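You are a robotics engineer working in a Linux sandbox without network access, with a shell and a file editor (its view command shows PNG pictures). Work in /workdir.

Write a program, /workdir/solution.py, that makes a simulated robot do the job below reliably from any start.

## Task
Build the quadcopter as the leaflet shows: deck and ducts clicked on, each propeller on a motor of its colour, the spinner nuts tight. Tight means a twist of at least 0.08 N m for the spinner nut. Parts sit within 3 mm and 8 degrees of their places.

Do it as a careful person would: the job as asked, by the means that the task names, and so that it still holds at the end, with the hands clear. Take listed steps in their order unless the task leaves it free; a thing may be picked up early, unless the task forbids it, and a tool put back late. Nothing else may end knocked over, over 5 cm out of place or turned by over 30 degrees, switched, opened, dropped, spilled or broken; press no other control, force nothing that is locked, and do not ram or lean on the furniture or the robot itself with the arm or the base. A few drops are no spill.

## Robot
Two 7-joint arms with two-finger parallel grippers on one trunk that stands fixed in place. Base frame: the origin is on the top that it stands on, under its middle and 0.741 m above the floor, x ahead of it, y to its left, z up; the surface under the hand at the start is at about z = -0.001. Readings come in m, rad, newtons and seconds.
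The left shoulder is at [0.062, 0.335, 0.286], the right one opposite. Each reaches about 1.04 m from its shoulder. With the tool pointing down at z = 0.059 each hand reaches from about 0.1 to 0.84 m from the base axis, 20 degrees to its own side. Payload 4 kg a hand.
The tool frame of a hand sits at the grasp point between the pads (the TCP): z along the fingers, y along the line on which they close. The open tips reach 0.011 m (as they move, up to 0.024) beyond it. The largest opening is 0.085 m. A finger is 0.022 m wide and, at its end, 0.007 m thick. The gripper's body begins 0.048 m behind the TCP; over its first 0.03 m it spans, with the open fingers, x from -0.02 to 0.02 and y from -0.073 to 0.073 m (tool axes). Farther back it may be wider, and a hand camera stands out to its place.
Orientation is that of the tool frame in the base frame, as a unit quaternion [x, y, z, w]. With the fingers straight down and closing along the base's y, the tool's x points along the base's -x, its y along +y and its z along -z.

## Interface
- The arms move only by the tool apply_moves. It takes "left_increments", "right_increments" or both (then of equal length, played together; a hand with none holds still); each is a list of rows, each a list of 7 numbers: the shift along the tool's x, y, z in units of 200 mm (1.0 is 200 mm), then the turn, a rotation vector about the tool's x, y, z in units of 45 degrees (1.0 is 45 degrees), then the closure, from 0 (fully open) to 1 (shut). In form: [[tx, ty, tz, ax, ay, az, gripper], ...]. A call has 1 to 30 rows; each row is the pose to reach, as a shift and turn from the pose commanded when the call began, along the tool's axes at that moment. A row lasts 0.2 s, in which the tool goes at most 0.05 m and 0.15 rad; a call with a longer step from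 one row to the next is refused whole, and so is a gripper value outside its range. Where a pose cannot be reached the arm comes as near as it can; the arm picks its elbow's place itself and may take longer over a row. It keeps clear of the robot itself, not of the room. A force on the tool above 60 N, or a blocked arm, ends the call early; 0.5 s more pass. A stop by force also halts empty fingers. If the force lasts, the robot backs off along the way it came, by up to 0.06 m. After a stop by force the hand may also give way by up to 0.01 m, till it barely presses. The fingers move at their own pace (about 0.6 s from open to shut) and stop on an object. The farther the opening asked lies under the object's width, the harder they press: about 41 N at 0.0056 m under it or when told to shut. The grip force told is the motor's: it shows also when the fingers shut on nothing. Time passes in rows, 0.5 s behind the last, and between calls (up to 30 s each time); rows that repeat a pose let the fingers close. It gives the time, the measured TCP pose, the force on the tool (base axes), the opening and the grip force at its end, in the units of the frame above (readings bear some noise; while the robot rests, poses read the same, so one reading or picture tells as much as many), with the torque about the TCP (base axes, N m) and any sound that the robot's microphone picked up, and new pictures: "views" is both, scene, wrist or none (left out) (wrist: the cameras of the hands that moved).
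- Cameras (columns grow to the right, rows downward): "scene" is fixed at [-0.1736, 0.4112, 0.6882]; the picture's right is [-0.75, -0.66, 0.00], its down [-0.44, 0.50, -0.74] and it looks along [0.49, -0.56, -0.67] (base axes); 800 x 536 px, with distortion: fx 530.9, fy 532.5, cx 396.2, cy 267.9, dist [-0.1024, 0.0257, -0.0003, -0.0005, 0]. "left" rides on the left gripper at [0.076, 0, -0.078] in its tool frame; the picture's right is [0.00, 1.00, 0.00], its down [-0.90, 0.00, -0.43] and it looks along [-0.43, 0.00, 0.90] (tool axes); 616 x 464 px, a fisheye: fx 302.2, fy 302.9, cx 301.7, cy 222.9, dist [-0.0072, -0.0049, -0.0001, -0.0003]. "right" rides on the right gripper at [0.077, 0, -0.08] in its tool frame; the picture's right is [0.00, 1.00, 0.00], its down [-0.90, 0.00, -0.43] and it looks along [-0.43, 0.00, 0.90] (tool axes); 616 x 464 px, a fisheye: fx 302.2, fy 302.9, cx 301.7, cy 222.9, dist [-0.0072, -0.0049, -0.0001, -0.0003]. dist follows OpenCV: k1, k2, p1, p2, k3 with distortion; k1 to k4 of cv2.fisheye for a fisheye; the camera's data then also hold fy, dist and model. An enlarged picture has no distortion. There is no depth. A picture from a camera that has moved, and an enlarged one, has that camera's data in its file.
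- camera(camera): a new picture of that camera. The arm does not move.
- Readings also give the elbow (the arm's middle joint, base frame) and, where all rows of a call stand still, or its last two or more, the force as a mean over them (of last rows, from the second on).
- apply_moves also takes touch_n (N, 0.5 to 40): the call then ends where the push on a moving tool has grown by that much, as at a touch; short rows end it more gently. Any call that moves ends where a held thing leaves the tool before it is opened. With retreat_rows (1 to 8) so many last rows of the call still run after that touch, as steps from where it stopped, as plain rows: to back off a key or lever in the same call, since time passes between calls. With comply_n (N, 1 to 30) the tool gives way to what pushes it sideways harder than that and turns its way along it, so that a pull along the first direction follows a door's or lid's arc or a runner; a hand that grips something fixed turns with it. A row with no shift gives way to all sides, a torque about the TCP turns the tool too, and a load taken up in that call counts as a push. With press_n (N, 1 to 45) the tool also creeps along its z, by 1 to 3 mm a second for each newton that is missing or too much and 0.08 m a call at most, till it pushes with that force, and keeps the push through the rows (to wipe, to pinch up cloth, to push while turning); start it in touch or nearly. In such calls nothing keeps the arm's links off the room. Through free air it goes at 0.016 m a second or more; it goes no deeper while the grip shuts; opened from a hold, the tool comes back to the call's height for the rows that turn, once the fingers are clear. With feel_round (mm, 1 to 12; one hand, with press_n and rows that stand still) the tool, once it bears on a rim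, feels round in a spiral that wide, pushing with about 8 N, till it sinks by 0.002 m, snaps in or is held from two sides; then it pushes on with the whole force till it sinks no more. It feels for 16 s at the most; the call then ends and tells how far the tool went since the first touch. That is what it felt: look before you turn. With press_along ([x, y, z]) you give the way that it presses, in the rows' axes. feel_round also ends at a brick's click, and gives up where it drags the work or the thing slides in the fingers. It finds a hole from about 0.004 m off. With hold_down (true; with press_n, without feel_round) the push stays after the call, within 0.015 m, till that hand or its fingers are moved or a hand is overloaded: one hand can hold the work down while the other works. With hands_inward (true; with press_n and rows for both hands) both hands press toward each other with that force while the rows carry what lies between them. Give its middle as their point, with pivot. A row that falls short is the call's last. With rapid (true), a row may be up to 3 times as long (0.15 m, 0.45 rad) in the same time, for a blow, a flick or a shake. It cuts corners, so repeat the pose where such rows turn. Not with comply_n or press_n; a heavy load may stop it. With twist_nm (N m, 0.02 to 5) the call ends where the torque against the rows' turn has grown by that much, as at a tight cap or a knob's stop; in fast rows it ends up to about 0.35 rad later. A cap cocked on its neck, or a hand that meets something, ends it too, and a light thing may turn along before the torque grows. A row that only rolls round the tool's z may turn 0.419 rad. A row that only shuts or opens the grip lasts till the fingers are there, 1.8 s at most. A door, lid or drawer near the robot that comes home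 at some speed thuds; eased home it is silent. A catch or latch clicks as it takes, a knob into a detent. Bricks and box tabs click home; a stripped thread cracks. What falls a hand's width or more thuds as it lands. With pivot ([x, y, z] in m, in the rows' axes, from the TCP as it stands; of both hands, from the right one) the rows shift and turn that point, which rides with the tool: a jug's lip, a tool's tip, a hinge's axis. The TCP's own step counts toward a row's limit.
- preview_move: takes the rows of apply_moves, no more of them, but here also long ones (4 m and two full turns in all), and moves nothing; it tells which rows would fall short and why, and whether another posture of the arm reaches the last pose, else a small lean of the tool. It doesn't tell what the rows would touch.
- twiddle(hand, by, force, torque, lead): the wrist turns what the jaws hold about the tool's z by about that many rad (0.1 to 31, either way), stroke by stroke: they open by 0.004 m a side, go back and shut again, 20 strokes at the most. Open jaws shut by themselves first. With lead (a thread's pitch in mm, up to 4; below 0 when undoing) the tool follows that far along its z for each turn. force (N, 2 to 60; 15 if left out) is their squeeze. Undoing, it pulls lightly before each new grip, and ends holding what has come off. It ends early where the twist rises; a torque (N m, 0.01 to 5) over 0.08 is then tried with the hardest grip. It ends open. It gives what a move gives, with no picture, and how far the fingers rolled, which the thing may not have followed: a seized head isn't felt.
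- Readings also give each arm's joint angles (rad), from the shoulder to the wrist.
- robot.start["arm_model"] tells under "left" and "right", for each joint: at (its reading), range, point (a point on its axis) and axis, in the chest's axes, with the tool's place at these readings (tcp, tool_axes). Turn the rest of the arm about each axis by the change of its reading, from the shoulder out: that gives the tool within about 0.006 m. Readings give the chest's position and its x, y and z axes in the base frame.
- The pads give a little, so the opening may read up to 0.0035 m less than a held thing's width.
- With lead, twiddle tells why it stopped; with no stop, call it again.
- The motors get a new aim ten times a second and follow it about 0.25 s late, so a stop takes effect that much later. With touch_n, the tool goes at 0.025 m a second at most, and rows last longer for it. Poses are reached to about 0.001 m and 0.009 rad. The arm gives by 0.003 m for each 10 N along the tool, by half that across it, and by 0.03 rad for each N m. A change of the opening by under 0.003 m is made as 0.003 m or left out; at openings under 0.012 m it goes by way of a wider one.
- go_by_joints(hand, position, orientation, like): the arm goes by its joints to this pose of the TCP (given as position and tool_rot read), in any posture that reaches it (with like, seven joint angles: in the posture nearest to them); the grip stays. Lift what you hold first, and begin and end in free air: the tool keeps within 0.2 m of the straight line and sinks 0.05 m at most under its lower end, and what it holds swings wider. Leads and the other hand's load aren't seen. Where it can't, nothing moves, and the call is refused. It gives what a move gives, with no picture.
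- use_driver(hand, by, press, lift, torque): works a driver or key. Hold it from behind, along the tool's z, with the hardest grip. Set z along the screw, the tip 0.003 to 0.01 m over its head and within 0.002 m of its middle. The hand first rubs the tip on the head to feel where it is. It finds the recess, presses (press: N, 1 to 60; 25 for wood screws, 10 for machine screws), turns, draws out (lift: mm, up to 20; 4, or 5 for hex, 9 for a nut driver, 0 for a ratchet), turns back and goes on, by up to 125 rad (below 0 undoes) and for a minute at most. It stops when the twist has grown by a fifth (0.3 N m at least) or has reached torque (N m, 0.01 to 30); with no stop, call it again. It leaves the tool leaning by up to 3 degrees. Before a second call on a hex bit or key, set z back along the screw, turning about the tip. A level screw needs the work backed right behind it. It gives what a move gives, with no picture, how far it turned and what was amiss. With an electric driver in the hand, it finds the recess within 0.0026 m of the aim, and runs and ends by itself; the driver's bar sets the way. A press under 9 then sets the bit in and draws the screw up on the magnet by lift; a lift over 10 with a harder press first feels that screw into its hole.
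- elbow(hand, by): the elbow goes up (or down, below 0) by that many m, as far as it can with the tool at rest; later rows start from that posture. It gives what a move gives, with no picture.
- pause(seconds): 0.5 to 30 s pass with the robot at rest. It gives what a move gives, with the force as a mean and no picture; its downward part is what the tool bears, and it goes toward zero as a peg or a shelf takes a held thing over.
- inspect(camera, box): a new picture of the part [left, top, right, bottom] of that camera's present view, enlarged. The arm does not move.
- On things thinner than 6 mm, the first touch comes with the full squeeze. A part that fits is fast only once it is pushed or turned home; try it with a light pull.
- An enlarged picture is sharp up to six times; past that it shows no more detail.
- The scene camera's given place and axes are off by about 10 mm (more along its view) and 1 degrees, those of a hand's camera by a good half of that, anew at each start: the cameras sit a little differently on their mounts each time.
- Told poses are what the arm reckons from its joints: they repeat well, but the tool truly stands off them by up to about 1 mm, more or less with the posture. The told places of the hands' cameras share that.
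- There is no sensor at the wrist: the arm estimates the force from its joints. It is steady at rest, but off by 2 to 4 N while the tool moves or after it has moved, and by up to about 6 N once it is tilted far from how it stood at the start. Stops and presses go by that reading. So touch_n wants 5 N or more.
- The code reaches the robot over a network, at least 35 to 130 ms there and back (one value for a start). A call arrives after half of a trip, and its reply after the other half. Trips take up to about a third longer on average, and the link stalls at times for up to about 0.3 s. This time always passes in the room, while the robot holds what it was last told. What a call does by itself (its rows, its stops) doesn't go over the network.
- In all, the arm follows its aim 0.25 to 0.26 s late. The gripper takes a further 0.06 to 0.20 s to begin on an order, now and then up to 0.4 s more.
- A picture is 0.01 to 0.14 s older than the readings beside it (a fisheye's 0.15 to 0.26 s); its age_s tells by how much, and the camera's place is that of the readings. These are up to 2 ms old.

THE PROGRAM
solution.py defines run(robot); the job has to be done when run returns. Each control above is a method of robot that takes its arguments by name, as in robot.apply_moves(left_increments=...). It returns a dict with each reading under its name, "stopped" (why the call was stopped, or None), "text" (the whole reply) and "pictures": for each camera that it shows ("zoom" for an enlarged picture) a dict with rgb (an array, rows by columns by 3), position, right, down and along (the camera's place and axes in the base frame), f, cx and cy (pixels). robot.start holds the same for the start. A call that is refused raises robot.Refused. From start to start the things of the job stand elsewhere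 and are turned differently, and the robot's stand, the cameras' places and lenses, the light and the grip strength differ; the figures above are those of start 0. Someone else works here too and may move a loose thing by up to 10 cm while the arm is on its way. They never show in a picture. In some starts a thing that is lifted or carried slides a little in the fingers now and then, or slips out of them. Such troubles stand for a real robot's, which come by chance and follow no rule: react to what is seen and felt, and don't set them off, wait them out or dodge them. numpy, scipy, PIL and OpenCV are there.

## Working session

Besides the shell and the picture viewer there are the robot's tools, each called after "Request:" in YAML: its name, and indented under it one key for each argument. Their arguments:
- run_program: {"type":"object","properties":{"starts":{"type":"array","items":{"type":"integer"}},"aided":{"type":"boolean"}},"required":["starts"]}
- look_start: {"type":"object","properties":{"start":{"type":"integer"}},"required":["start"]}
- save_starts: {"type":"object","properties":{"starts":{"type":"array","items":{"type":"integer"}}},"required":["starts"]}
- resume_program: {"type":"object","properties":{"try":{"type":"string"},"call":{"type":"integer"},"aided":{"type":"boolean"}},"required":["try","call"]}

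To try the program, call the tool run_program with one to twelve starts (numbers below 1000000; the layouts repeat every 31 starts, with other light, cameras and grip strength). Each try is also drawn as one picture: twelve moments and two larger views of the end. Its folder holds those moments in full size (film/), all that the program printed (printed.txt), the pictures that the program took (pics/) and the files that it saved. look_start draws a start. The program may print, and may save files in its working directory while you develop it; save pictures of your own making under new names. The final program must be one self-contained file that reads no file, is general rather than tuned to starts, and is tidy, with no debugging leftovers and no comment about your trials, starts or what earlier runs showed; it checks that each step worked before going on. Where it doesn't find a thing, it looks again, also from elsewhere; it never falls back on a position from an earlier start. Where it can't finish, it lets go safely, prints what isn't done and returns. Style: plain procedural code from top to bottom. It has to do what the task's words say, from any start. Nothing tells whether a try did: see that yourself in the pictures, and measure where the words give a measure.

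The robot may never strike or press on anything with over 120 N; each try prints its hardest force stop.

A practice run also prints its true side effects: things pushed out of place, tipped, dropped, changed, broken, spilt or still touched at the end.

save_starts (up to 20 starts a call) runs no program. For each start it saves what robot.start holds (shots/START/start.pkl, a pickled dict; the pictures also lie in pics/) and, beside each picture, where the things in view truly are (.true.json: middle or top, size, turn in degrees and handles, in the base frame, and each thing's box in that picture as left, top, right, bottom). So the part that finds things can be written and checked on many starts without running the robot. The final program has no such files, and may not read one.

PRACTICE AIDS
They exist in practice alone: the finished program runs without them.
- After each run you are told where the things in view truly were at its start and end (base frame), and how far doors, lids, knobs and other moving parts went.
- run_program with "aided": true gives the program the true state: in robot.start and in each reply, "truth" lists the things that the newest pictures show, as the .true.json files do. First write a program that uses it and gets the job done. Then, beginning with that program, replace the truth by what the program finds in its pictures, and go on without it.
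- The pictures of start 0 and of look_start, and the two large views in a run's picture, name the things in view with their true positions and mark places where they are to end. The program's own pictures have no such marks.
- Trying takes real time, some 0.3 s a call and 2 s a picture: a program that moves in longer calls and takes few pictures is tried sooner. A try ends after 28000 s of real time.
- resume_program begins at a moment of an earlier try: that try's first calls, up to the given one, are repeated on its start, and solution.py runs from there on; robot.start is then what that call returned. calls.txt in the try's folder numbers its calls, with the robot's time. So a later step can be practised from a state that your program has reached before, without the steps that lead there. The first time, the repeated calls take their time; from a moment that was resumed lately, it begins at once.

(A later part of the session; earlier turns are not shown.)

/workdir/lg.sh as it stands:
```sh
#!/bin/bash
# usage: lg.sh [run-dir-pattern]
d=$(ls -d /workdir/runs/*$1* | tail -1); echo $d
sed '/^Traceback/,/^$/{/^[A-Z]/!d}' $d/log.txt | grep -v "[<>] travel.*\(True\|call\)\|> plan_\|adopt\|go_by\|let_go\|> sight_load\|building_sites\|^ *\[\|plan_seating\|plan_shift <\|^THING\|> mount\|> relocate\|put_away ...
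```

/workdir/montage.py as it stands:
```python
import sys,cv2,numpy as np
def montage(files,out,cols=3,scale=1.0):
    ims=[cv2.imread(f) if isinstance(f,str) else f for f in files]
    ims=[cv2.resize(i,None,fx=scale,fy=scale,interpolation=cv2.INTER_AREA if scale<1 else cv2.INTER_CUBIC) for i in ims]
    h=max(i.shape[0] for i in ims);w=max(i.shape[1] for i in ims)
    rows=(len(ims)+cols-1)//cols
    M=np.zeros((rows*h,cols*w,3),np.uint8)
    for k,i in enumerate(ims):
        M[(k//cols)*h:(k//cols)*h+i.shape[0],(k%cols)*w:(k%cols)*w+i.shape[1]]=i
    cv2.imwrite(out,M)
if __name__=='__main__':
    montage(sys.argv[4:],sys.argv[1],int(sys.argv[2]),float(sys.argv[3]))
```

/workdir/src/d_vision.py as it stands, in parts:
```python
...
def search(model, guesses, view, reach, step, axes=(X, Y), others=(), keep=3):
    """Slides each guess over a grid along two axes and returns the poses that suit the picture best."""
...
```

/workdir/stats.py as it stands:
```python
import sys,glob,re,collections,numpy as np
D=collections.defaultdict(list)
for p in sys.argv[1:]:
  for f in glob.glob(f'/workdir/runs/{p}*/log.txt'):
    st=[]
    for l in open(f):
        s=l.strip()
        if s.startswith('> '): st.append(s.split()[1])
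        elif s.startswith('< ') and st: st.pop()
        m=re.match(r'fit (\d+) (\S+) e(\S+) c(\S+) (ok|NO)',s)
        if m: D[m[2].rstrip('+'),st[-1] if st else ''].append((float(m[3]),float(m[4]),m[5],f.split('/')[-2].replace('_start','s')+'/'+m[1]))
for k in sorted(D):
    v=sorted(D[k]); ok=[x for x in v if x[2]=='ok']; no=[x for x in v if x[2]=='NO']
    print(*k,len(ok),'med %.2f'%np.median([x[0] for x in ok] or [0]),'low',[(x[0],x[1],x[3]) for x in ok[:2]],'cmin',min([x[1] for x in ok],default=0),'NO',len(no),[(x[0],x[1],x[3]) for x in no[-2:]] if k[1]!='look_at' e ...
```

Request:
run_program:
  starts: [2,6,8,9,13,14,19,20]

```text
start 2: the program ran to its end; ended at 583 s after 265 calls; force stops 0; side effects: none; picture: runs/025_start2/film.png
truly, at the start (base frame, m): quadcopter frame middle [0.322, -0.07, 0.016], turned -86.0 degrees; flight board middle [0.189, 0.0, 0.001], turned 155.0 degrees; small camera middle [0.51, -0.112, 0.008], turned 6.0 degrees; flight battery middle [0.058, -0.211, 0.008], turned -111.0 degrees; orange propeller middle [0.296, -0.266, 0.014], turned -88.0 degrees; green propeller middle [0.338, -0.265, 0.014], turned -88.0 degrees; green propeller middle [0.38, -0.263, 0.014], turned -88.0 degrees; orange propeller middle [0.422, -0.262, 0.014], turned -88.0 degrees; battery deck middle [0.308, -0.354, 0.001], turned -85.0 degrees; propeller duct middle [0.332, 0.235, 0.007], turned -10.0 degrees; propeller duct middle [0.324, 0.095, 0.007], turned 112.0 degrees; propeller duct middle [0.564, 0.259, 0.007], turned -100.0 degrees; propeller duct middle [0.448, 0.091, 0.007], turned -102.0 degrees; spinner nut middle [0.474, -0.065, 0.002], turned 28.0 degrees; spinner nut middle [0.487, -0.001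, 0.002], turned -19.0 degrees; spinner nut middle [0.421, -0.076, 0.002], turned 12.0 degrees
truly, at the end (base frame, m): quadcopter frame middle [0.322, -0.07, 0.016], turned -86.0 degrees; flight board middle [0.189, 0.0, 0.001], turned 155.0 degrees; small camera middle [0.51, -0.112, 0.008], turned 6.0 degrees; flight battery middle [0.058, -0.211, 0.008], turned -111.0 degrees; orange propeller middle [0.296, -0.266, 0.014], turned -88.0 degrees; green propeller middle [0.338, -0.265, 0.014], turned -88.0 degrees; green propeller middle [0.38, -0.263, 0.014], turned -88.0 degrees; orange propeller middle [0.422, -0.262, 0.014], turned -88.0 degrees; battery deck middle [0.308, -0.354, 0.001], turned -85.0 degrees; propeller duct middle [0.332, 0.235, 0.007], turned -10.0 degrees; propeller duct middle [0.324, 0.095, 0.007], turned 112.0 degrees; propeller duct middle [0.564, 0.259, 0.007], turned -100.0 degrees; propeller duct middle [0.472, 0.166, 0.007], turned -101.0 degrees; spinner nut middle [0.475, -0.056, 0.004], turned -102.0 degrees; spinner nut middle [0.491, 0.005, 0.004], turned -89.0 degrees; spinner nut middle [0.491, -0.19, 0.004], turned -177.0 degrees
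Not fitted: camera, flight board, deck, battery, duct, duct, duct, duct, orange propeller, green propeller, orange propeller, green propeller, spinner nut, spinner nut, spinner nut, spinner nut.

start 6: the program ran to its end; ended at 490 s after 220 calls; force stops 0; side effects: none; picture: runs/025_start6/film.png
truly, at the start (base frame, m): quadcopter frame middle [0.229, -0.189, 0.015], turned 40.0 degrees; flight board middle [0.318, -0.564, 0.0], turned -177.0 degrees; small camera middle [0.339, -0.339, 0.007], turned -160.0 degrees; flight battery middle [0.178, -0.479, 0.007], turned 42.0 degrees; orange propeller middle [0.35, -0.451, 0.014], turned -83.0 degrees; green propeller middle [0.392, -0.445, 0.014], turned -83.0 degrees; green propeller middle [0.434, -0.44, 0.014], turned -83.0 degrees; orange propeller middle [0.475, -0.435, 0.014], turned -83.0 degrees; battery deck middle [0.669, -0.448, 0.0], turned -111.0 degrees; propeller duct middle [0.252, 0.048, 0.007], turned 106.0 degrees; propeller duct middle [0.478, -0.296, 0.007], turned -71.0 degrees; propeller duct middle [0.449, 0.112, 0.007], turned 88.0 degrees; propeller duct middle [0.44, -0.029, 0.007], turned 26.0 degrees; spinner nut middle [0.436, -0.214, 0.002], turned 77.0 degrees; spinner nut middle [0.54, -0.438, 0.002], turned 106.0 degrees; spinner nut middle [0.246, -0.32, 0.002], turned 59.0 degrees
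truly, at the end (base frame, m): quadcopter frame middle [0.229, -0.189, 0.015], turned 40.0 degrees; flight board middle [0.318, -0.564, 0.0], turned -177.0 degrees; small camera middle [0.339, -0.339, 0.007], turned -160.0 degrees; flight battery middle [0.178, -0.479, 0.007], turned 42.0 degrees; orange propeller middle [0.35, -0.451, 0.014], turned -83.0 degrees; green propeller middle [0.392, -0.445, 0.014], turned -83.0 degrees; green propeller middle [0.434, -0.44, 0.014], turned -83.0 degrees; orange propeller middle [0.475, -0.435, 0.014], turned -83.0 degrees; battery deck middle [0.669, -0.448, 0.0], turned -111.0 degrees; propeller duct middle [0.252, 0.048, 0.007], turned 106.0 degrees; propeller duct middle [0.478, -0.296, 0.007], turned -71.0 degrees; propeller duct middle [0.449, 0.112, 0.007], turned 88.0 degrees; propeller duct middle [0.44, -0.029, 0.007], turned 26.0 degrees; spinner nut middle [0.341, -0.01, 0.004], turned 49.0 degrees; spinner nut middle [0.459, -0.192, 0.004], turned 56.0 degrees; spinner nut middle [0.431, -0.132, 0.004], turned 178.0 degrees
Not fitted: camera, flight board, deck, battery, duct, duct, duct, duct, orange propeller, green propeller, orange propeller, green propeller, spinner nut, spinner nut, spinner nut, spinner nut.

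start 8: the program ran to its end; ended at 584 s after 262 calls; force stops 0; side effects: none; picture: runs/025_start8/film.png
truly, at the start (base frame, m): quadcopter frame middle [0.388, 0.01, 0.019], turned -75.0 degrees; flight board middle [0.544, -0.273, 0.004], turned -19.0 degrees; small camera middle [0.183, -0.093, 0.011], turned -52.0 degrees; flight battery middle [0.126, -0.174, 0.011], turned -49.0 degrees; orange propeller middle [0.312, -0.221, 0.017], turned -78.0 degrees; green propeller middle [0.353, -0.212, 0.017], turned -78.0 degrees; green propeller middle [0.394, -0.203, 0.017], turned -78.0 degrees; orange propeller middle [0.435, -0.194, 0.017], turned -78.0 degrees; battery deck middle [0.168, -0.012, 0.004], turned -102.0 degrees; propeller duct middle [0.205, 0.253, 0.01], turned -102.0 degrees; propeller duct middle [0.152, 0.099, 0.01], turned -23.0 degrees; propeller duct middle [0.444, 0.299, 0.01], turned 18.0 degrees; propeller duct middle [0.364, 0.168, 0.01], turned -77.0 degrees; spinner nut middle [0.384, -0.122, 0.005], turned -1.0 degrees; spinner nut middle [0.267, -0.046, 0.005], turned 150.0 degrees; spinner nut middle [0.252, -0.113, 0.005], turned 77.0 degrees
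truly, at the end (base frame, m): quadcopter frame middle [0.388, 0.01, 0.019], turned -75.0 degrees; flight board middle [0.544, -0.273, 0.004], turned -19.0 degrees; small camera middle [0.183, -0.093, 0.011], turned -52.0 degrees; flight battery middle [0.126, -0.174, 0.011], turned -49.0 degrees; orange propeller middle [0.312, -0.221, 0.017], turned -78.0 degrees; green propeller middle [0.353, -0.212, 0.017], turned -78.0 degrees; green propeller middle [0.394, -0.203, 0.017], turned -78.0 degrees; orange propeller middle [0.435, -0.194, 0.017], turned -78.0 degrees; battery deck middle [0.168, -0.012, 0.004], turned -102.0 degrees; propeller duct middle [0.205, 0.253, 0.01], turned -102.0 degrees; propeller duct middle [0.152, 0.099, 0.01], turned -23.0 degrees; propeller duct middle [0.444, 0.299, 0.01], turned 18.0 degrees; propeller duct middle [0.364, 0.168, 0.01], turned -77.0 degrees; spinner nut middle [0.204, -0.205, 0.007], turned 16.0 degrees; spinner nut middle [0.251, -0.025, 0.007], turned -150.0 degrees; spinner nut middle [0.249, -0.131, 0.007], turned -69.0 degrees
Not fitted: camera, flight board, deck, battery, duct, duct, duct, duct, orange propeller, green propeller, orange propeller, green propeller, spinner nut, spinner nut, spinner nut, spinner nut.

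start 9: the program ran to its end; ended at 477 s after 234 calls; force stops 0; side effects: none; picture: runs/025_start9/film.png
truly, at the start (base frame, m): quadcopter frame middle [0.36, -0.213, 0.014], turned 8.0 degrees; flight board middle [0.176, -0.202, -0.001], turned 91.0 degrees; small camera middle [0.347, -0.464, 0.006], turned 137.0 degrees; flight battery middle [0.582, -0.517, 0.006], turned -91.0 degrees; orange propeller middle [0.404, -0.384, 0.013], turned -94.0 degrees; green propeller middle [0.445, -0.387, 0.013], turned -94.0 degrees; green propeller middle [0.487, -0.39, 0.013], turned -94.0 degrees; orange propeller middle [0.529, -0.392, 0.013], turned -94.0 degrees; battery deck middle [0.125, -0.462, -0.001], turned 44.0 degrees; propeller duct middle [0.214, -0.084, 0.006], turned 147.0 degrees; propeller duct middle [0.204, -0.342, 0.006], turned -84.0 degrees; propeller duct middle [0.41, 0.068, 0.006], turned -71.0 degrees; propeller duct middle [0.423, -0.048, 0.006], turned 0.0 degrees; spinner nut middle [0.493, -0.236, 0.0], turned 85.0 degrees; spinner nut middle [0.284, -0.374, 0.0], turned -140.0 degrees; spinner nut middle [0.293, -0.451, 0.0], turned 76.0 degrees
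truly, at the end (base frame, m): quadcopter frame middle [0.36, -0.213, 0.014], turned 8.0 degrees; flight board middle [0.176, -0.202, -0.001], turned 91.0 degrees; small camera middle [0.347, -0.464, 0.006], turned 137.0 degrees; flight battery middle [0.582, -0.517, 0.006], turned -91.0 degrees; orange propeller middle [0.404, -0.384, 0.013], turned -94.0 degrees; green propeller middle [0.445, -0.387, 0.013], turned -94.0 degrees; green propeller middle [0.487, -0.39, 0.013], turned -94.0 degrees; orange propeller middle [0.529, -0.392, 0.013], turned -94.0 degrees; battery deck middle [0.125, -0.462, -0.001], turned 44.0 degrees; propeller duct middle [0.214, -0.084, 0.006], turned 147.0 degrees; propeller duct middle [0.204, -0.342, 0.006], turned -84.0 degrees; propeller duct middle [0.41, 0.068, 0.006], turned -71.0 degrees; propeller duct middle [0.423, -0.048, 0.006], turned 0.0 degrees; spinner nut middle [0.281, 0.02, 0.003], turned 25.0 degrees; spinner nut middle [0.31, -0.042, 0.003], turned 60.0 degrees; spinner nut middle [0.34, 0.006, 0.003], turned 48.0 degrees
Not fitted: camera, flight board, deck, battery, duct, duct, duct, duct, orange propeller, green propeller, orange propeller, green propeller, spinner nut, spinner nut, spinner nut, spinner nut.

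start 13: the program ran to its end; ended at 717 s after 386 calls; force stops 0; side effects: none; picture: runs/025_start13/film.png
truly, at the start (base frame, m): quadcopter frame middle [0.411, -0.056, 0.015], turned -81.0 degrees; flight board middle [0.257, -0.157, 0.0], turned 149.0 degrees; small camera middle [0.377, 0.065, 0.007], turned -36.0 degrees; flight battery middle [0.116, -0.183, 0.007], turned 49.0 degrees; orange propeller middle [0.377, -0.321, 0.014], turned -65.0 degrees; green propeller middle [0.416, -0.303, 0.014], turned -65.0 degrees; green propeller middle [0.454, -0.286, 0.014], turned -65.0 degrees; orange propeller middle [0.492, -0.268, 0.014], turned -65.0 degrees; battery deck middle [0.216, -0.314, 0.0], turned -145.0 degrees; propeller duct middle [0.124, 0.207, 0.007], turned -53.0 degrees; propeller duct middle [0.128, -0.002, 0.007], turned 93.0 degrees; propeller duct middle [0.406, 0.244, 0.007], turned -96.0 degrees; propeller duct middle [0.468, 0.132, 0.007], turned -167.0 degrees; spinner nut middle [0.538, -0.161, 0.001], turned 84.0 degrees; spinner nut middle [0.322, -0.203, 0.001], turned -87.0 degrees; spinner nut middle [0.252, -0.053, 0.001], turned -8.0 degrees
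truly, at the end (base frame, m): quadcopter frame middle [0.411, -0.056, 0.015], turned -81.0 degrees; flight board middle [0.257, -0.157, 0.0], turned 149.0 degrees; small camera middle [0.377, 0.065, 0.007], turned -36.0 degrees; flight battery middle [0.116, -0.183, 0.007], turned 49.0 degrees; orange propeller middle [0.377, -0.321, 0.014], turned -65.0 degrees; green propeller middle [0.416, -0.303, 0.014], turned -65.0 degrees; green propeller middle [0.454, -0.286, 0.014], turned -65.0 degrees; orange propeller middle [0.492, -0.268, 0.014], turned -65.0 degrees; battery deck middle [0.216, -0.314, 0.0], turned -145.0 degrees; propeller duct middle [0.124, 0.207, 0.007], turned -53.0 degrees; propeller duct middle [0.128, -0.002, 0.007], turned 93.0 degrees; propeller duct middle [0.406, 0.244, 0.007], turned -96.0 degrees; propeller duct middle [0.468, 0.132, 0.007], turned -167.0 degrees; spinner nut middle [0.371, 0.14, 0.001], turned 155.0 degrees; spinner nut middle [0.22, 0.034, 0.004], turned 45.0 degrees; spinner nut middle [0.236, -0.039, 0.004], turned 52.0 degrees
Not fitted: camera, flight board, deck, battery, duct, duct, duct, duct, orange propeller, green propeller, orange propeller, green propeller, spinner nut, spinner nut, spinner nut, spinner nut.

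start 14: the program ran to its end; ended at 651 s after 325 calls; force stops 0; side effects: none; picture: runs/025_start14/film.png
truly, at the start (base frame, m): quadcopter frame middle [0.396, -0.001, 0.013], turned -93.0 degrees; flight board middle [0.161, 0.061, -0.002], turned -25.0 degrees; small camera middle [0.202, -0.268, 0.005], turned -133.0 degrees; flight battery middle [0.291, -0.145, 0.005], turned 179.0 degrees; orange propeller middle [0.387, -0.22, 0.012], turned -84.0 degrees; green propeller middle [0.429, -0.215, 0.012], turned -84.0 degrees; green propeller middle [0.47, -0.211, 0.012], turned -84.0 degrees; orange propeller middle [0.512, -0.206, 0.012], turned -84.0 degrees; battery deck middle [0.11, -0.214, -0.002], turned 69.0 degrees; propeller duct middle [0.224, 0.184, 0.005], turned -71.0 degrees; propeller duct middle [0.204, -0.027, 0.005], turned -75.0 degrees; propeller duct middle [0.382, 0.291, 0.005], turned -62.0 degrees; propeller duct middle [0.439, 0.174, 0.005], turned 89.0 degrees; spinner nut middle [0.515, -0.022, -0.001], turned 178.0 degrees; spinner nut middle [0.377, -0.133, -0.001], turned -99.0 degrees; spinner nut middle [0.334, -0.356, -0.001], turned 68.0 degrees
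truly, at the end (base frame, m): quadcopter frame middle [0.396, -0.001, 0.013], turned -93.0 degrees; flight board middle [0.161, 0.061, -0.002], turned -25.0 degrees; small camera middle [0.202, -0.268, 0.005], turned -133.0 degrees; flight battery middle [0.291, -0.145, 0.005], turned 179.0 degrees; orange propeller middle [0.387, -0.22, 0.012], turned -84.0 degrees; green propeller middle [0.429, -0.215, 0.012], turned -84.0 degrees; green propeller middle [0.47, -0.211, 0.012], turned -84.0 degrees; orange propeller middle [0.512, -0.206, 0.012], turned -84.0 degrees; battery deck middle [0.11, -0.214, -0.002], turned 69.0 degrees; propeller duct middle [0.224, 0.184, 0.005], turned -71.0 degrees; propeller duct middle [0.202, -0.027, 0.005], turned -75.0 degrees; propeller duct middle [0.382, 0.291, 0.005], turned -62.0 degrees; propeller duct middle [0.439, 0.174, 0.005], turned 89.0 degrees; spinner nut middle [0.233, 0.019, -0.001], turned 64.0 degrees; spinner nut middle [0.338, 0.2, 0.002], turned -122.0 degrees; spinner nut middle [0.252, -0.221, 0.002], turned 123.0 degrees
Not fitted: camera, flight board, deck, battery, duct, duct, duct, duct, orange propeller, green propeller, orange propeller, green propeller, spinner nut, spinner nut, spinner nut, spinner nut.

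start 19: the program ran to its end; ended at 528 s after 252 calls; force stops 0; side effects: none; picture: runs/025_start19/film.png
truly, at the start (base frame, m): quadcopter frame middle [0.303, -0.188, 0.02], turned 14.0 degrees; flight board middle [0.148, -0.256, 0.005], turned -96.0 degrees; small camera middle [0.501, -0.205, 0.012], turned 86.0 degrees; flight battery middle [0.54, -0.408, 0.012], turned -144.0 degrees; orange propeller middle [0.398, -0.315, 0.018], turned -76.0 degrees; green propeller middle [0.439, -0.305, 0.018], turned -76.0 degrees; green propeller middle [0.48, -0.294, 0.018], turned -76.0 degrees; orange propeller middle [0.521, -0.284, 0.018], turned -76.0 degrees; battery deck middle [0.283, -0.368, 0.005], turned -89.0 degrees; propeller duct middle [0.153, 0.119, 0.012], turned 5.0 degrees; propeller duct middle [0.264, 0.007, 0.012], turned -80.0 degrees; propeller duct middle [0.356, 0.174, 0.012], turned -53.0 degrees; propeller duct middle [0.4, -0.001, 0.012], turned 173.0 degrees; spinner nut middle [0.521, -0.129, 0.006], turned 124.0 degrees; spinner nut middle [0.45, -0.377, 0.006], turned 109.0 degrees; spinner nut middle [0.47, -0.093, 0.006], turned -4.0 degrees
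truly, at the end (base frame, m): quadcopter frame middle [0.303, -0.188, 0.02], turned 14.0 degrees; flight board middle [0.148, -0.256, 0.005], turned -96.0 degrees; small camera middle [0.501, -0.205, 0.012], turned 86.0 degrees; flight battery middle [0.54, -0.408, 0.012], turned -144.0 degrees; orange propeller middle [0.398, -0.315, 0.018], turned -76.0 degrees; green propeller middle [0.439, -0.305, 0.018], turned -76.0 degrees; green propeller middle [0.48, -0.294, 0.018], turned -76.0 degrees; orange propeller middle [0.521, -0.284, 0.018], turned -76.0 degrees; battery deck middle [0.283, -0.368, 0.005], turned -89.0 degrees; propeller duct middle [0.153, 0.119, 0.012], turned 5.0 degrees; propeller duct middle [0.264, 0.007, 0.012], turned -80.0 degrees; propeller duct middle [0.356, 0.174, 0.012], turned -53.0 degrees; propeller duct middle [0.4, -0.001, 0.012], turned 173.0 degrees; spinner nut middle [0.477, -0.13, 0.008], turned 153.0 degrees; spinner nut middle [0.417, 0.095, 0.008], turned -71.0 degrees; spinner nut middle [0.475, -0.072, 0.008], turned 68.0 degrees
Not fitted: camera, flight board, deck, battery, duct, duct, duct, duct, orange propeller, green propeller, orange propeller, green propeller, spinner nut, spinner nut, spinner nut, spinner nut.

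start 20: the program ran to its end; ended at 636 s after 294 calls; force stops 0; side effects: none; picture: runs/025_start20/film.png
truly, at the start (base frame, m): quadcopter frame middle [0.334, -0.188, 0.018], turned 173.0 degrees; flight board middle [0.288, -0.068, 0.003], turned -82.0 degrees; small camera middle [0.245, -0.429, 0.01], turned -76.0 degrees; flight battery middle [0.579, -0.442, 0.01], turned -65.0 degrees; orange propeller middle [0.264, -0.334, 0.016], turned -98.0 degrees; green propeller middle [0.306, -0.339, 0.016], turned -98.0 degrees; green propeller middle [0.347, -0.345, 0.016], turned -98.0 degrees; orange propeller middle [0.389, -0.351, 0.016], turned -98.0 degrees; battery deck middle [0.128, -0.21, 0.003], turned -151.0 degrees; propeller duct middle [0.22, 0.127, 0.009], turned 177.0 degrees; propeller duct middle [0.133, -0.066, 0.009], turned 68.0 degrees; propeller duct middle [0.444, 0.138, 0.009], turned -104.0 degrees; propeller duct middle [0.439, 0.002, 0.009], turned 102.0 degrees; spinner nut middle [0.333, -0.441, 0.004], turned 28.0 degrees; spinner nut middle [0.28, -0.477, 0.004], turned 151.0 degrees; spinner nut middle [0.508, -0.118, 0.004], turned 104.0 degrees
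truly, at the end (base frame, m): quadcopter frame middle [0.334, -0.188, 0.018], turned 173.0 degrees; flight board middle [0.288, -0.068, 0.003], turned -82.0 degrees; small camera middle [0.189, 0.015, 0.01], turned -15.0 degrees; flight battery middle [0.579, -0.442, 0.01], turned -65.0 degrees; orange propeller middle [0.264, -0.334, 0.016], turned -98.0 degrees; green propeller middle [0.306, -0.339, 0.016], turned -98.0 degrees; green propeller middle [0.347, -0.345, 0.016], turned -98.0 degrees; orange propeller middle [0.389, -0.351, 0.016], turned -98.0 degrees; battery deck middle [0.128, -0.21, 0.003], turned -151.0 degrees; propeller duct middle [0.22, 0.127, 0.009], turned 177.0 degrees; propeller duct middle [0.133, -0.066, 0.009], turned 68.0 degrees; propeller duct middle [0.444, 0.138, 0.009], turned -104.0 degrees; propeller duct middle [0.439, 0.002, 0.009], turned 102.0 degrees; spinner nut middle [0.341, 0.006, 0.006], turned -93.0 degrees; spinner nut middle [0.28, -0.477, 0.004], turned 151.0 degrees; spinner nut middle [0.355, 0.08, 0.006], turned -167.0 degrees
Not fitted: camera, flight board, deck, battery, duct, duct, duct, duct, orange propeller, green propeller, orange propeller, green propeller, spinner nut, spinner nut, spinner nut, spinner nut.
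```

```bash
cd /workdir; grep -h "^TIME" runs/025*/log.txt | tr '\n' ' '; grep "REFUSED" runs/025*/log.txt | cut -c1-260 | sed 's/  */ /g; s/REFUSED.*moved//'; cat > brief.py <<'EOF'
import sys,glob,re
for p in sys.argv[1:]:
  for f in sorted(glob.glob(f'/workdir/runs/{p}/log.txt')):
    out=[]; on=False; L=[l.strip() for l in open(f)]
    for i,s in enumerate(L):
        on|=s.startswith('==== ADV')
        if not on: continue
        m=re.match(r'> pick <(\w+) \w+ \[ *(\S+) +(\S+).*?tilt (\S+)> <plan (\w).*? w(\d+).*?tilt (\d+).*call (\d+)',s)
        if m: out.append('| %s%s.%s%s'%(m[1][:4],'' if float(m[4])<10 else '/%d'%round(float(m[4])),m[5],'' if m[7]=='180' else '(%s%s)'%(m[7],'' if m[6]=='16' or m[1]!='nut' else 'w'+m[6])))
        elif s.startswith('< pick False'): out.append('!pick')
        elif s.startswith('< set_down'): out.append('set' if 'True' in s else '!set')
        elif s.startswith('< insert False'): out.append('!insert')
        elif s.startswith('< travel False'): out.append('!travel')
        elif s.startswith('< make_fast False'): out.append('!fast')
        elif s.startswith('< tighten False'): out.append('!tight')
        elif s.startswith('< mount True'): out.append('OK')
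        elif s.startswith('REFUSED'): out.append('REF')
        elif s.startswith('> look_at'): out.append('L')
        elif s.startswith('> slide_leaf'): out.append('SLIDE')
        elif s.startswith('> make_room'): out.append('room')
        elif s.startswith('> nudge') or s.startswith('> drag'): out.append('| DRAG')
        elif s.startswith('Traceback'): out.append('CRASH')
        elif s.startswith('#') and 'feel_round' in s: out.append('feel')
        elif s.startswith('#') and 'left the tool' in s and not any('press_n' in x for x in L[i-3:i]): out.append('DROP'+s.split()[0])
        elif s.startswith('#') and 'STOP' in s and not re.search('touch_n|twiddle|left the tool|feel_round',s): out.append('STOP'+s.split()[0])
    print(f.split('/')[-2],[s for s in L if s.startswith('TIME')][-1:],re.sub(r'(L )+L',lambda m:'L%d'%(len(m[0])//2+1),' '.join(out)))
EOF
python3 brief.py '025*'
```

```text
TIME 224.0 calls 117 real 315 TIME 717.0 calls 385 real 812 TIME 231.4 calls 107 real 299 TIME 651.3 calls 320 real 683 TIME 217.4 calls 112 real 294 TIME 528.2 calls 252 real 586 TIME 211.6 calls 103 real 293 TIME 582.6 calls 265 real 619 TIME 203.9 calls 99 real 258 TIME 636.3 calls 294 real 615 TIME 193.5 calls 96 real 260 TIME 489.8 calls 219 real 530 TIME 210.2 calls 100 real 286 TIME 584.1 calls 260 real 645 TIME 194.1 calls 97 real 272 TIME 477.0 calls 229 real 546 runs/025_start13/log.txt:  [ 0.35 0.5 -0.05 2.18 1.98 -1.17 -0.51] [ 0.71 0.6 -0.03 1.86 1.01 0.06 -0.25] [531.47 78.65 144.44]
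runs/025_start14/log.txt:  [ 1.01 0.9 -0.04 1.37 -0.75 0.52 -1.32] [ 1.41 0.4 0.03 2.18 -0.72 -0.37 0.46] [ 240.02 -202.57 207.08]
runs/025_start14/log.txt:  [ 0.96 0.15 -0.17 1.76 -1.39 0.04 0.21] [ 0.98 0.54 -0.15 1.77 -1.94 -0.71 0.21] [480.54 -99.7 215.34]
runs/025_start14/log.txt:  [ 1.03 0.48 0.01 1.95 -1.72 -0.69 1. ] [ 1.02 0.58 0. 1.7 -0.84 0.51 0.52] [ 281.79 -250.45 181.38]
runs/025_start14/log.txt:  [ 1.04 0.33 0.03 1.75 0.9 0.22 -0.23] [ 0.8 0.55 0.04 2.15 1.85 -1.14 -0.49] [ 114.91 -101.27 204.89]
runs/025_start14/log.txt:  [ 1.04 0.33 0.03 1.75 0.9 0.22 -0.23] [ 0.92 0.44 0.03 1.95 1.38 -0.46 -0.36] [ 333.38 -224.27 250.2 ]
runs/025_start6/log.txt:  [ 0.34 0.07 0.44 1.27 1.78 -0.8 0.04] [0.26 0.2 0.24 1.21 1.04 0.06 0.03] [ 757.57 -299.67 794.08]
runs/025_start8/log.txt:  [ 1.41 0.76 -0.48 1.79 -2.12 -1.45 0.61] [ 1.17 0.71 -0.24 1.66 -1.1 -0.08 0.47] [ 212.1 -368.41 178.54]
runs/025_start8/log.txt:  [ 0.83 0.34 0.01 1.96 0.91 0.38 -0.2 ] [ 0.56 0.69 0.04 2.14 1.85 -0.95 -0.39] [245.28 -54.04 112.46]
runs/025_start9/log.txt:  [ 1.27 0.77 -0.41 1.95 -1.92 -1.27 0.42] [ 0.71 0.41 -0.22 1.86 -1.05 0.06 -0.1 ] [ 432.83 -184.95 271.39]
runs/025_start9/log.txt:  [ 1. 0.59 -0.31 1.9 -1.49 -0.61 0.17] [ 0.71 0.41 -0.22 1.86 -1.05 0.06 -0.1 ] [ 432.83 -184.95 271.39]
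runs/025_start9/log.txt:  [-0.39 0.44 0.02 1.71 -0.59 0.69 -1.96] [ 0.81 1.12 -0.02 1.18 -0.4 1.81 2.78] [224.08 27.05 104.89]
runs/025_start9/log.txt:  [ 0.68 1.16 -0.15 1.07 -0.45 1.76 2.65] [ 0.46 1.1 -0.14 1.96 -1.37 1.84 2.15] [201.47 93.79 280.14]
runs/025_start9/log.txt:  [ 0.13 0.45 -0.02 2.39 -1.88 -0.9 0.51] [ 0.2 0.2 -0.02 2.06 -1.58 0.43 0.23] [561.05 -81.12 323.68]
025_start13 ['TIME 717.0 calls 385 real 812'] | nut/90.r(140) set | nut/90.r(90) set | nut/90.l(90) set | nut/90.r(120) set | nut/90.r(90) set | nut/90.r(150) REF set | nut/90.r(90) set | nut/90.r(90) set | nut/90.r(90) set | nut/90.r(90) set | nut/90.r(90) set | nut/90.r(90) set | nut/90.r(90) set | nut/90.r(90) set
025_start14 ['TIME 651.3 calls 320 real 683'] | nut/90.l(130) REF set | nut/90.l(120) REF set | nut/90.l(80) !set | nut/90.l(140) REF DROP#196 !travel !set L3 | nut/117.l(90) set | nut/117.l(80) !pick | nut/90.l(120) REF REF set | nut/117.l(90w18) !pick | nut/117.r(90w18) !pick | nut/117.r(70w18) !pick | nut/117.r(80w18) !pick | nut/117.r(61w18) !pick | nut/117.r(90w18) !pick | nut/117.r(80w18) !pick
025_start19 ['TIME 528.2 calls 252 real 586'] | nut/90.l(90) set | nut/90.l(140) set | nut/90.r(120) set room SLIDE | nut/90.r(140) set | nut/90.r(90) set | nut/90.l(140) set
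025_start2 ['TIME 582.6 calls 265 real 619'] | nut/90.r(80w18) DROP#113 !pick L14 | nut/90.l(120) set | nut/90.l(90) set room | nut/90.l(90) set | nut/90.r(120) set room | nut/90.r(130) set room room room room room room
025_start20 ['TIME 636.3 calls 294 real 615'] | nut/90.r(130) set | nut/90.r(90) set | nut/90.r(130) set | nut/90.r(120) set room | came.r(160) set | nut/90.l(112w23) !pick | nut/90.l(104w23) !pick | nut/90.l(104w23) !pick | nut/90.l(108w23) !pick | nut/90.l(104w23) !pick | nut/90.l(108w23) !pick | nut/90.l(112w23) !pick | nut/90.l(104w23) !pick | nut/90.l(101w23) !pick
025_start6 ['TIME 489.8 calls 219 real 530'] | nut/90.l(120) set | nut/90.r(150) set | nut/90.r(90w23) set | nut/90.r(140) !pick | nut/90.r(140) set | nut/90.r(140) !pick | nut/90.r(140) REF set
025_start8 ['TIME 584.1 calls 260 real 645'] | nut/90.l(120) set | nut/90.l(150) set room SLIDE | nut/90.l(120) set | nut/90.r(80w18) set | nut/90.l(120) !set REF set | nut/90.l(130) REF set
025_start9 ['TIME 477.0 calls 229 real 546'] | nut/90.l(85w23) set | nut/90.r(90) !pick L2 | nut/90.r(150) set | nut/90.l(140) REF REF set | nut/90.r(120) REF set | nut/90.r(150) REF REF set
```

```bash
cd /workdir; bash lg.sh 025_start14 | grep -A7 "pick <nut.*tilt 117" | grep -v "^--\|ADVANCE\|relocate\|SWING" | cut -c1-200 | head -50; echo; bash lg.sh 025_start20 | grep -A7 "pick <nut.*w23" | grep -v "^--\|ADVANCE\|relocate\|SWING"| cut -c1-200 | head -16;  echo; bash lg.sh 025_start6 | grep -B5 "pick False" | grep -v "^--\|ADVANCE\|relocate\|SWING"| cut -c1-200 ; grep "THING nut" runs/025_start{2,13,14,20}/log.txt | cut -c6-
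```

```text
 > pick <nut loose [ 219.32 -124.78 3.86] yaw -77.4 tilt 117.0> <plan left w16.3 o32.3 cost 1.68 hold [-19.88 -0. 4.8 ] yaw 0.0 tilt 90.0 target [ 217.67 -119.56 -0.79] yaw -77.4 tilt 90.0> [call 208 
 fit 72 nut e0.90 c1.00 ok [ 219.64 -125.25 3.77] yaw -77.5 tilt 117.0 moved [ 0.32 -0.46 -0.07]
 fit 73 nut e0.90 c1.00 ok [ 219.44 -125.23 3.9 ] yaw -77.5 tilt 117.0 moved [-0.19 0.01 0.06]
 #216 {'touch_n': 7} pos [ 222.3 -138.5 19.5] F [-0.8, -1.5, 0.9] open 0.0319 0.1 []
 < pick True (13.6s)
 > set_down left [ 217.67 -119.56 -0.79] yaw -77.4 tilt 90.0 [call 218 t 470.4]
 fit 74 nut e0.84 c1.00 ok [ 217.79 -120. 35.55] yaw -77.9 tilt 90.2 moved [ 0.09 -0.07 -0.11]
 < sight_load True held [-4.83 -0.07 20.13] yaw 0.4 tilt 89.7 (1.0s)
 > pick <nut loose [224.5 20.64 3.85] yaw -17.6 tilt 117.0> <plan left w16.3 o32.3 cost 2.81 hold [-18.71 -0. 2.51] yaw 0.0 tilt 80.0 target [245.2 61.76 -0.79] yaw 162.4 tilt 90.0> [call 227 t 483.6]
 fit 76 nut e0.85 c1.00 ok [224.54 21.22 3.77] yaw -17.7 tilt 117.0 moved [ 0.04 0.58 -0.08]
 < pick False (5.9s)
 > pick <nut loose [ 217.58 -119.91 -0.65] yaw -77.3 tilt 90.0> <plan left w16.3 o32.3 cost 6.78 hold [-20.18 -0. 17.54] yaw 0.0 tilt 120.0 target [ 100. -115. -8.94] yaw -137.4 tilt 0.0> [call 233 t 
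 fit 77 nut e0.81 c1.00 ok [ 218.08 -120.57 -0.75] yaw -77.5 tilt 90.0 moved [ 0.49 -0.65 -0.08]
 fit 78 nut e0.83 c1.00 ok [ 217.52 -120.06 -0.57] yaw -77.3 tilt 90.0 moved [-0.56 0.51 0.09]
 > pick <nut loose [224.54 21.22 3.77] yaw -17.7 tilt 117.0> <plan left w18.73473430653209 o34.73473430653209 cost 2.98 hold [-21.81 1.55 3.7 ] yaw 0.0 tilt 90.0 target [227.8 72.92 -0.79] yaw -47.7 t
 fit 81 nut e0.82 c1.00 ok [225.47 21.16 3.74] yaw -17.7 tilt 117.0 moved [ 0.93 -0.06 -0.11]
 fit 82 nut e0.82 c1.00 ok [224.73 20.92 3.83] yaw -17.7 tilt 117.0 moved [-0.74 -0.24 -0.01]
 #266 {'touch_n': 7} pos [247.5 15.1 41.7] F [-1.0, -0.4, 1.6] open 0.0344 0.1 STOP ["stopped in row 4 (left hand): touch
 < pick False (13.7s)
< plan_shift None (0.2s)
 > pick <nut loose [224.73 20.92 3.83] yaw -17.7 tilt 117.0> <plan right w18.73473430653209 o34.73473430653209 cost 3.06 hold [-21.81 1.55 3.7 ] yaw 0.0 tilt 90.0 target [231.74 54.81 -0.79] yaw 72.3 
 fit 83 nut e0.79 c1.00 ok [225.88 21.18 3.36] yaw -17.8 tilt 117.0 moved [ 1.15 0.26 -0.22]
 fit 84 nut e0.82 c0.75 ok [225. 22.31 3.57] yaw -17.8 tilt 117.0 moved [ 0.76 2.27 -0.02]
 #275 {'touch_n': 7} pos [247.3 17.2 42. ] F [-0.5, 0.1, 1.1] open 0.0344 0.3 STOP ["stopped in row 3 (right hand): touch
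 < pick False (11.7s)
< plan_shift None (0.1s)
 > pick <nut loose [225. 22.31 3.57] yaw -17.8 tilt 117.0> <plan right w18.73473430653209 o34.73473430653209 cost 2.68 hold [-19.93 1.87 2.53] yaw -5.4 tilt 70.7 target [238.28 75.19 -0.79] yaw -107.8
 fit 85 nut e0.84 c0.00 ok [223.95 22.34 3.65] yaw -17.7 tilt 117.0 moved [-1.05 0.03 0.07]
 fit 86 nut e0.82 c0.00 ok [224.23 22.3 3.7 ] yaw -17.8 tilt 117.0 moved [ 0.27 -0.04 0.12]
 #284 {'touch_n': 7} pos [238.8 21.6 40.2] F [0.2, -0.9, 2.0] open 0.0344 0.1 STOP ["stopped in row 4 (right hand): touch
 < pick False (10.5s)
< plan_shift None (0.1s)
 > pick <nut loose [224.23 22.3 3.7 ] yaw -17.8 tilt 117.0> <plan right w18.73473430653209 o34.73473430653209 cost 2.85 hold [-20.64 2.04 1.89] yaw -2.6 tilt 80.3 target [238.27 75.19 -0.79] yaw -107.
 fit 87 nut e0.85 c1.00 ok [223.98 22.59 3.66] yaw -17.6 tilt 117.0 moved [-0.25 0.29 0.07]
 fit 88 nut e0.85 c1.00 ok [224.41 22.19 3.72] yaw -17.8 tilt 117.0 moved [ 0.43 -0.4 0.13]
 #292 {'touch_n': 7} pos [242.4 20.2 41.5] F [-0.6, 0.1, 2.3] open 0.0344 0.1 STOP ["stopped in row 4 (right hand): touch
 < pick False (6.7s)
< plan_shift None (0.1s)
 > pick <nut loose [224.41 22.19 3.72] yaw -17.8 tilt 117.0> <plan right w18.73473430653209 o34.73473430653209 cost 2.95 hold [-18.11 2.67 -0.45] yaw -8.5 tilt 61.1 target [238.27 75.19 -0.79] yaw -10
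 fit 89 nut e0.84 c0.00 ok [223.62 22.57 3.65] yaw -17.9 tilt 117.0 moved [-0.79 0.38 0.07]
 fit 90 nut e0.89 c0.00 ok [223.48 22.53 3.66] yaw -17.7 tilt 117.0 moved [-0.14 -0.04 0.07]
 #301 {'touch_n': 7} pos [232. 25.7 40.1] F [0.4, -0.5, 2.8] open 0.0344 0.3 STOP ["stopped in row 4 (right hand): touch
 < pick False (7.4s)
< plan_shift None (0.1s)
 > pick <nut loose [223.48 22.53 3.66] yaw -17.7 tilt 117.0> <plan right w18.73473430653209 o34.73473430653209 cost 2.98 hold [-21.81 1.55 3.7 ] yaw 0.0 tilt 90.0 target [238.25 75.19 -0.79] yaw -107.
 fit 91 nut e0.75 c1.00 ok [224.48 22.46 3.63] yaw -17.6 tilt 117.0 moved [ 1. -0.08 0.04]
 fit 92 nut e0.80 c1.00 ok [224.29 22.23 3.61] yaw -17.7 tilt 117.0 moved [-0.19 -0.23 0.02]
 #310 {'touch_n': 7} pos [247.1 16.9 41.6] F [-0.6, -0.6, 2.5] open 0.0344 0.5 STOP ["stopped in row 3 (right hand): touch
 < pick False (9.4s)
< plan_shift None (0.1s)

 > pick <nut loose [ 289.51 -481.81 4.29] yaw 151.4 tilt 90.0> <plan left w23.2 o39.2 cost 9.83 hold [-17.29 -10.31 15.45] yaw 144.0 tilt 112.5 target [285.61 70.12 4.19] yaw -28.6 tilt 90.0> [call 20
 fit 76 nut e0.78 c0.99 ok [ 289.88 -481.73 4.18] yaw 151.5 tilt 90.0 moved [0.37 0.09 0.07]
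 fit 77 nut e0.80 c1.00 ok [ 289.45 -481.53 4.16] yaw 151.4 tilt 90.0 moved [-0.43 0.2 0.05]
 #217 {'touch_n': 7} pos [ 280.8 -461.8 22.9] F [-0.9, -2.6, -3.7] open 0.0387 0.0 STOP ["stopped in row 12 (left hand): touch
 < pick False (13.6s)
 > pick <nut loose [ 289.45 -481.53 4.16] yaw 151.4 tilt 90.0> <plan left w23.2 o39.2 cost 5.44 hold [-19.94 -6.07 13. ] yaw -56.3 tilt 104.5 target [284.3 64.74 4.19] yaw 1.4 tilt 90.0> [call 218 t 4
 fit 78 nut e0.79 c1.00 ok [ 289.32 -480.97 4.26] yaw 151.6 tilt 90.0 moved [-0.14 0.56 0.14]
 fit 79 nut e0.81 c1.00 ok [ 289.43 -480.94 3.99] yaw 151.2 tilt 90.0 moved [ 0.11 0.03 -0.12]
 #227 {'touch_n': 7} pos [ 281.7 -465.7 28.3] F [1.1, 1.4, -0.4] open 0.0387 0.0 STOP ["stopped in row 12 (left hand): touch
 < pick False (15.8s)
< plan_shift None (0.1s)
 > pick <nut loose [ 289.43 -480.94 3.99] yaw 151.2 tilt 90.0> <plan left w23.2 o39.2 cost 6.44 hold [-19.94 -6.07 13. ] yaw -56.3 tilt 104.5 target [284.3 64.77 4.19] yaw 1.2 tilt 90.0> [call 228 t 4
 fit 80 nut e0.78 c1.00 ok [ 289.53 -481.83 4.26] yaw 151.6 tilt 90.0 moved [ 0.1 -0.89 0.14]
 fit 81 nut e0.81 c1.00 ok [ 289.41 -481.41 4.17] yaw 151.4 tilt 90.0 moved [-0.12 0.42 0.05]
 #235 {'touch_n': 7} pos [ 281.5 -465.8 30.3] F [-0.2, -1.3, -1.6] open 0.0387 0.1 STOP ["stopped in row 11 (left hand): touch
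 < pick False (7.2s)

 < set_down True (14.8s)
 > pick <nut loose [ 364.97 -204.07 1.4 ] yaw -19.5 tilt 90.0> <plan right w16.3 o32.3 cost 8.41 hold [-17.47 -0. 21.71] yaw -180.0 tilt 140.0 target [370. 50. -7.19] yaw 160.5 tilt 0.0> [call 162 t 3
 fit 66 nut e0.73 c1.00 ok [ 364.8 -204.1 1.34] yaw -19.5 tilt 90.0 moved [-0.18 -0.03 -0.04]
 < pick False (8.7s)
 < set_down True (25.6s)
 > pick <nut loose [ 364.8 -204.1 1.34] yaw -19.5 tilt 90.0> <plan right w16.3 o32.3 cost 10.67 hold [-17.47 -0. 21.71] yaw -180.0 tilt 140.0 target [370. 50. -7.19] yaw 160.6 tilt 0.0> [call 185 t 40
 fit 71 nut e0.74 c1.00 ok [ 364.94 -204.76 1.36] yaw -19.5 tilt 90.0 moved [ 0.14 -0.67 -0.02]
 < pick False (7.9s)
025_start2/log.txt:THING nut loose [ 562.07 -359.32    2.34] yaw -171.5 tilt 90.0
025_start2/log.txt:THING nut loose [410.57 -78.45   2.33] yaw 12.3 tilt 90.0
025_start2/log.txt:THING nut loose [465.17 -71.24   2.33] yaw 28.1 tilt 90.0
025_start2/log.txt:THING nut loose [477.23   1.81   2.33] yaw -19.2 tilt 90.0
025_start2/log.txt:THING nut loose [244.48 606.47   6.48] yaw -88.4 tilt 117.0
025_start2/log.txt:THING nut loose [ 490.55 -189.83   -6.11] yaw 1.4 tilt 0.0
025_start2/log.txt:THING nut loose [475.32 -56.19  -5.83] yaw 79.6 tilt 0.0
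025_start2/log.txt:THING nut loose [490.83   4.01  -5.85] yaw 70.8 tilt 0.0
025_start13/log.txt:THING nut loose [242.25 -51.37   0.09] yaw -7.9 tilt 90.0
025_start13/log.txt:THING nut loose [ 300.5  -348.44    0.11] yaw 16.8 tilt 90.0
025_start13/log.txt:THING nut loose [ 537.23 -171.36    0.11] yaw 83.6 tilt 90.0
025_start13/log.txt:THING nut loose [ 320.92 -192.47    0.07] yaw -86.9 tilt 90.0
025_start13/log.txt:THING nut loose [234.59 -39.11  -8.  ] yaw -127.4 tilt 0.0
025_start13/log.txt:THING nut loose [266.32  95.01  -7.98] yaw 69.5 tilt 0.0
025_start13/log.txt:THING nut loose [366.29 130.84   0.09] yaw 65.0 tilt 90.0
025_start13/log.txt:THING nut loose [219.5   33.73  -8.17] yaw -152.8 tilt 0.0
025_start14/log.txt:THING nut loose [ 330.18 -364.88   -0.92] yaw 68.4 tilt 90.0
025_start14/log.txt:THING nut loose [ 521.17 -277.03   -0.92] yaw -47.0 tilt 90.0
025_start14/log.txt:THING nut loose [ 379.13 -121.6    -0.91] yaw -98.9 tilt 90.0
025_start14/log.txt:THING nut loose [525.22 -21.06  -0.91] yaw 177.6 tilt 90.0
025_start14/log.txt:THING nut loose [ 251.6  -222.33   -8.78] yaw -74.5 tilt 0.0
025_start14/log.txt:THING nut loose [ 107.64 -111.51   -8.95] yaw -158.9 tilt 0.0
025_start14/log.txt:THING nut loose [338.18 200.13  -8.74] yaw 78.2 tilt 0.0
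025_start14/log.txt:THING nut loose [224.83  22.16   3.48] yaw -17.8 tilt 117.0
025_start20/log.txt:THING nut loose [ 324.64 -446.03    4.26] yaw 28.3 tilt 90.0
025_start20/log.txt:THING nut loose [ 289.51 -481.81    4.29] yaw 151.4 tilt 90.0
025_start20/log.txt:THING nut loose [ 440.22 -311.06    4.29] yaw 28.0 tilt 90.0
025_start20/log.txt:THING nut loose [ 511.24 -128.77    4.24] yaw 103.5 tilt 90.0
025_start20/log.txt:THING nut loose [340.76   5.33  -3.82] yaw 87.0 tilt 0.0
025_start20/log.txt:THING nut loose [ 289.45 -481.86    4.2 ] yaw 151.4 tilt 90.0
025_start20/log.txt:THING nut loose [265.22   4.28  -3.85] yaw 148.1 tilt 0.0
025_start20/log.txt:THING nut loose [355.58  79.66  -3.81] yaw 13.7 tilt 0.0
```

```bash
cd /workdir && python3 montage.py /tmp/m.png 2 0.85 runs/025_start{2,13,14,20}/map_end.png
```

```text
(no output)
```

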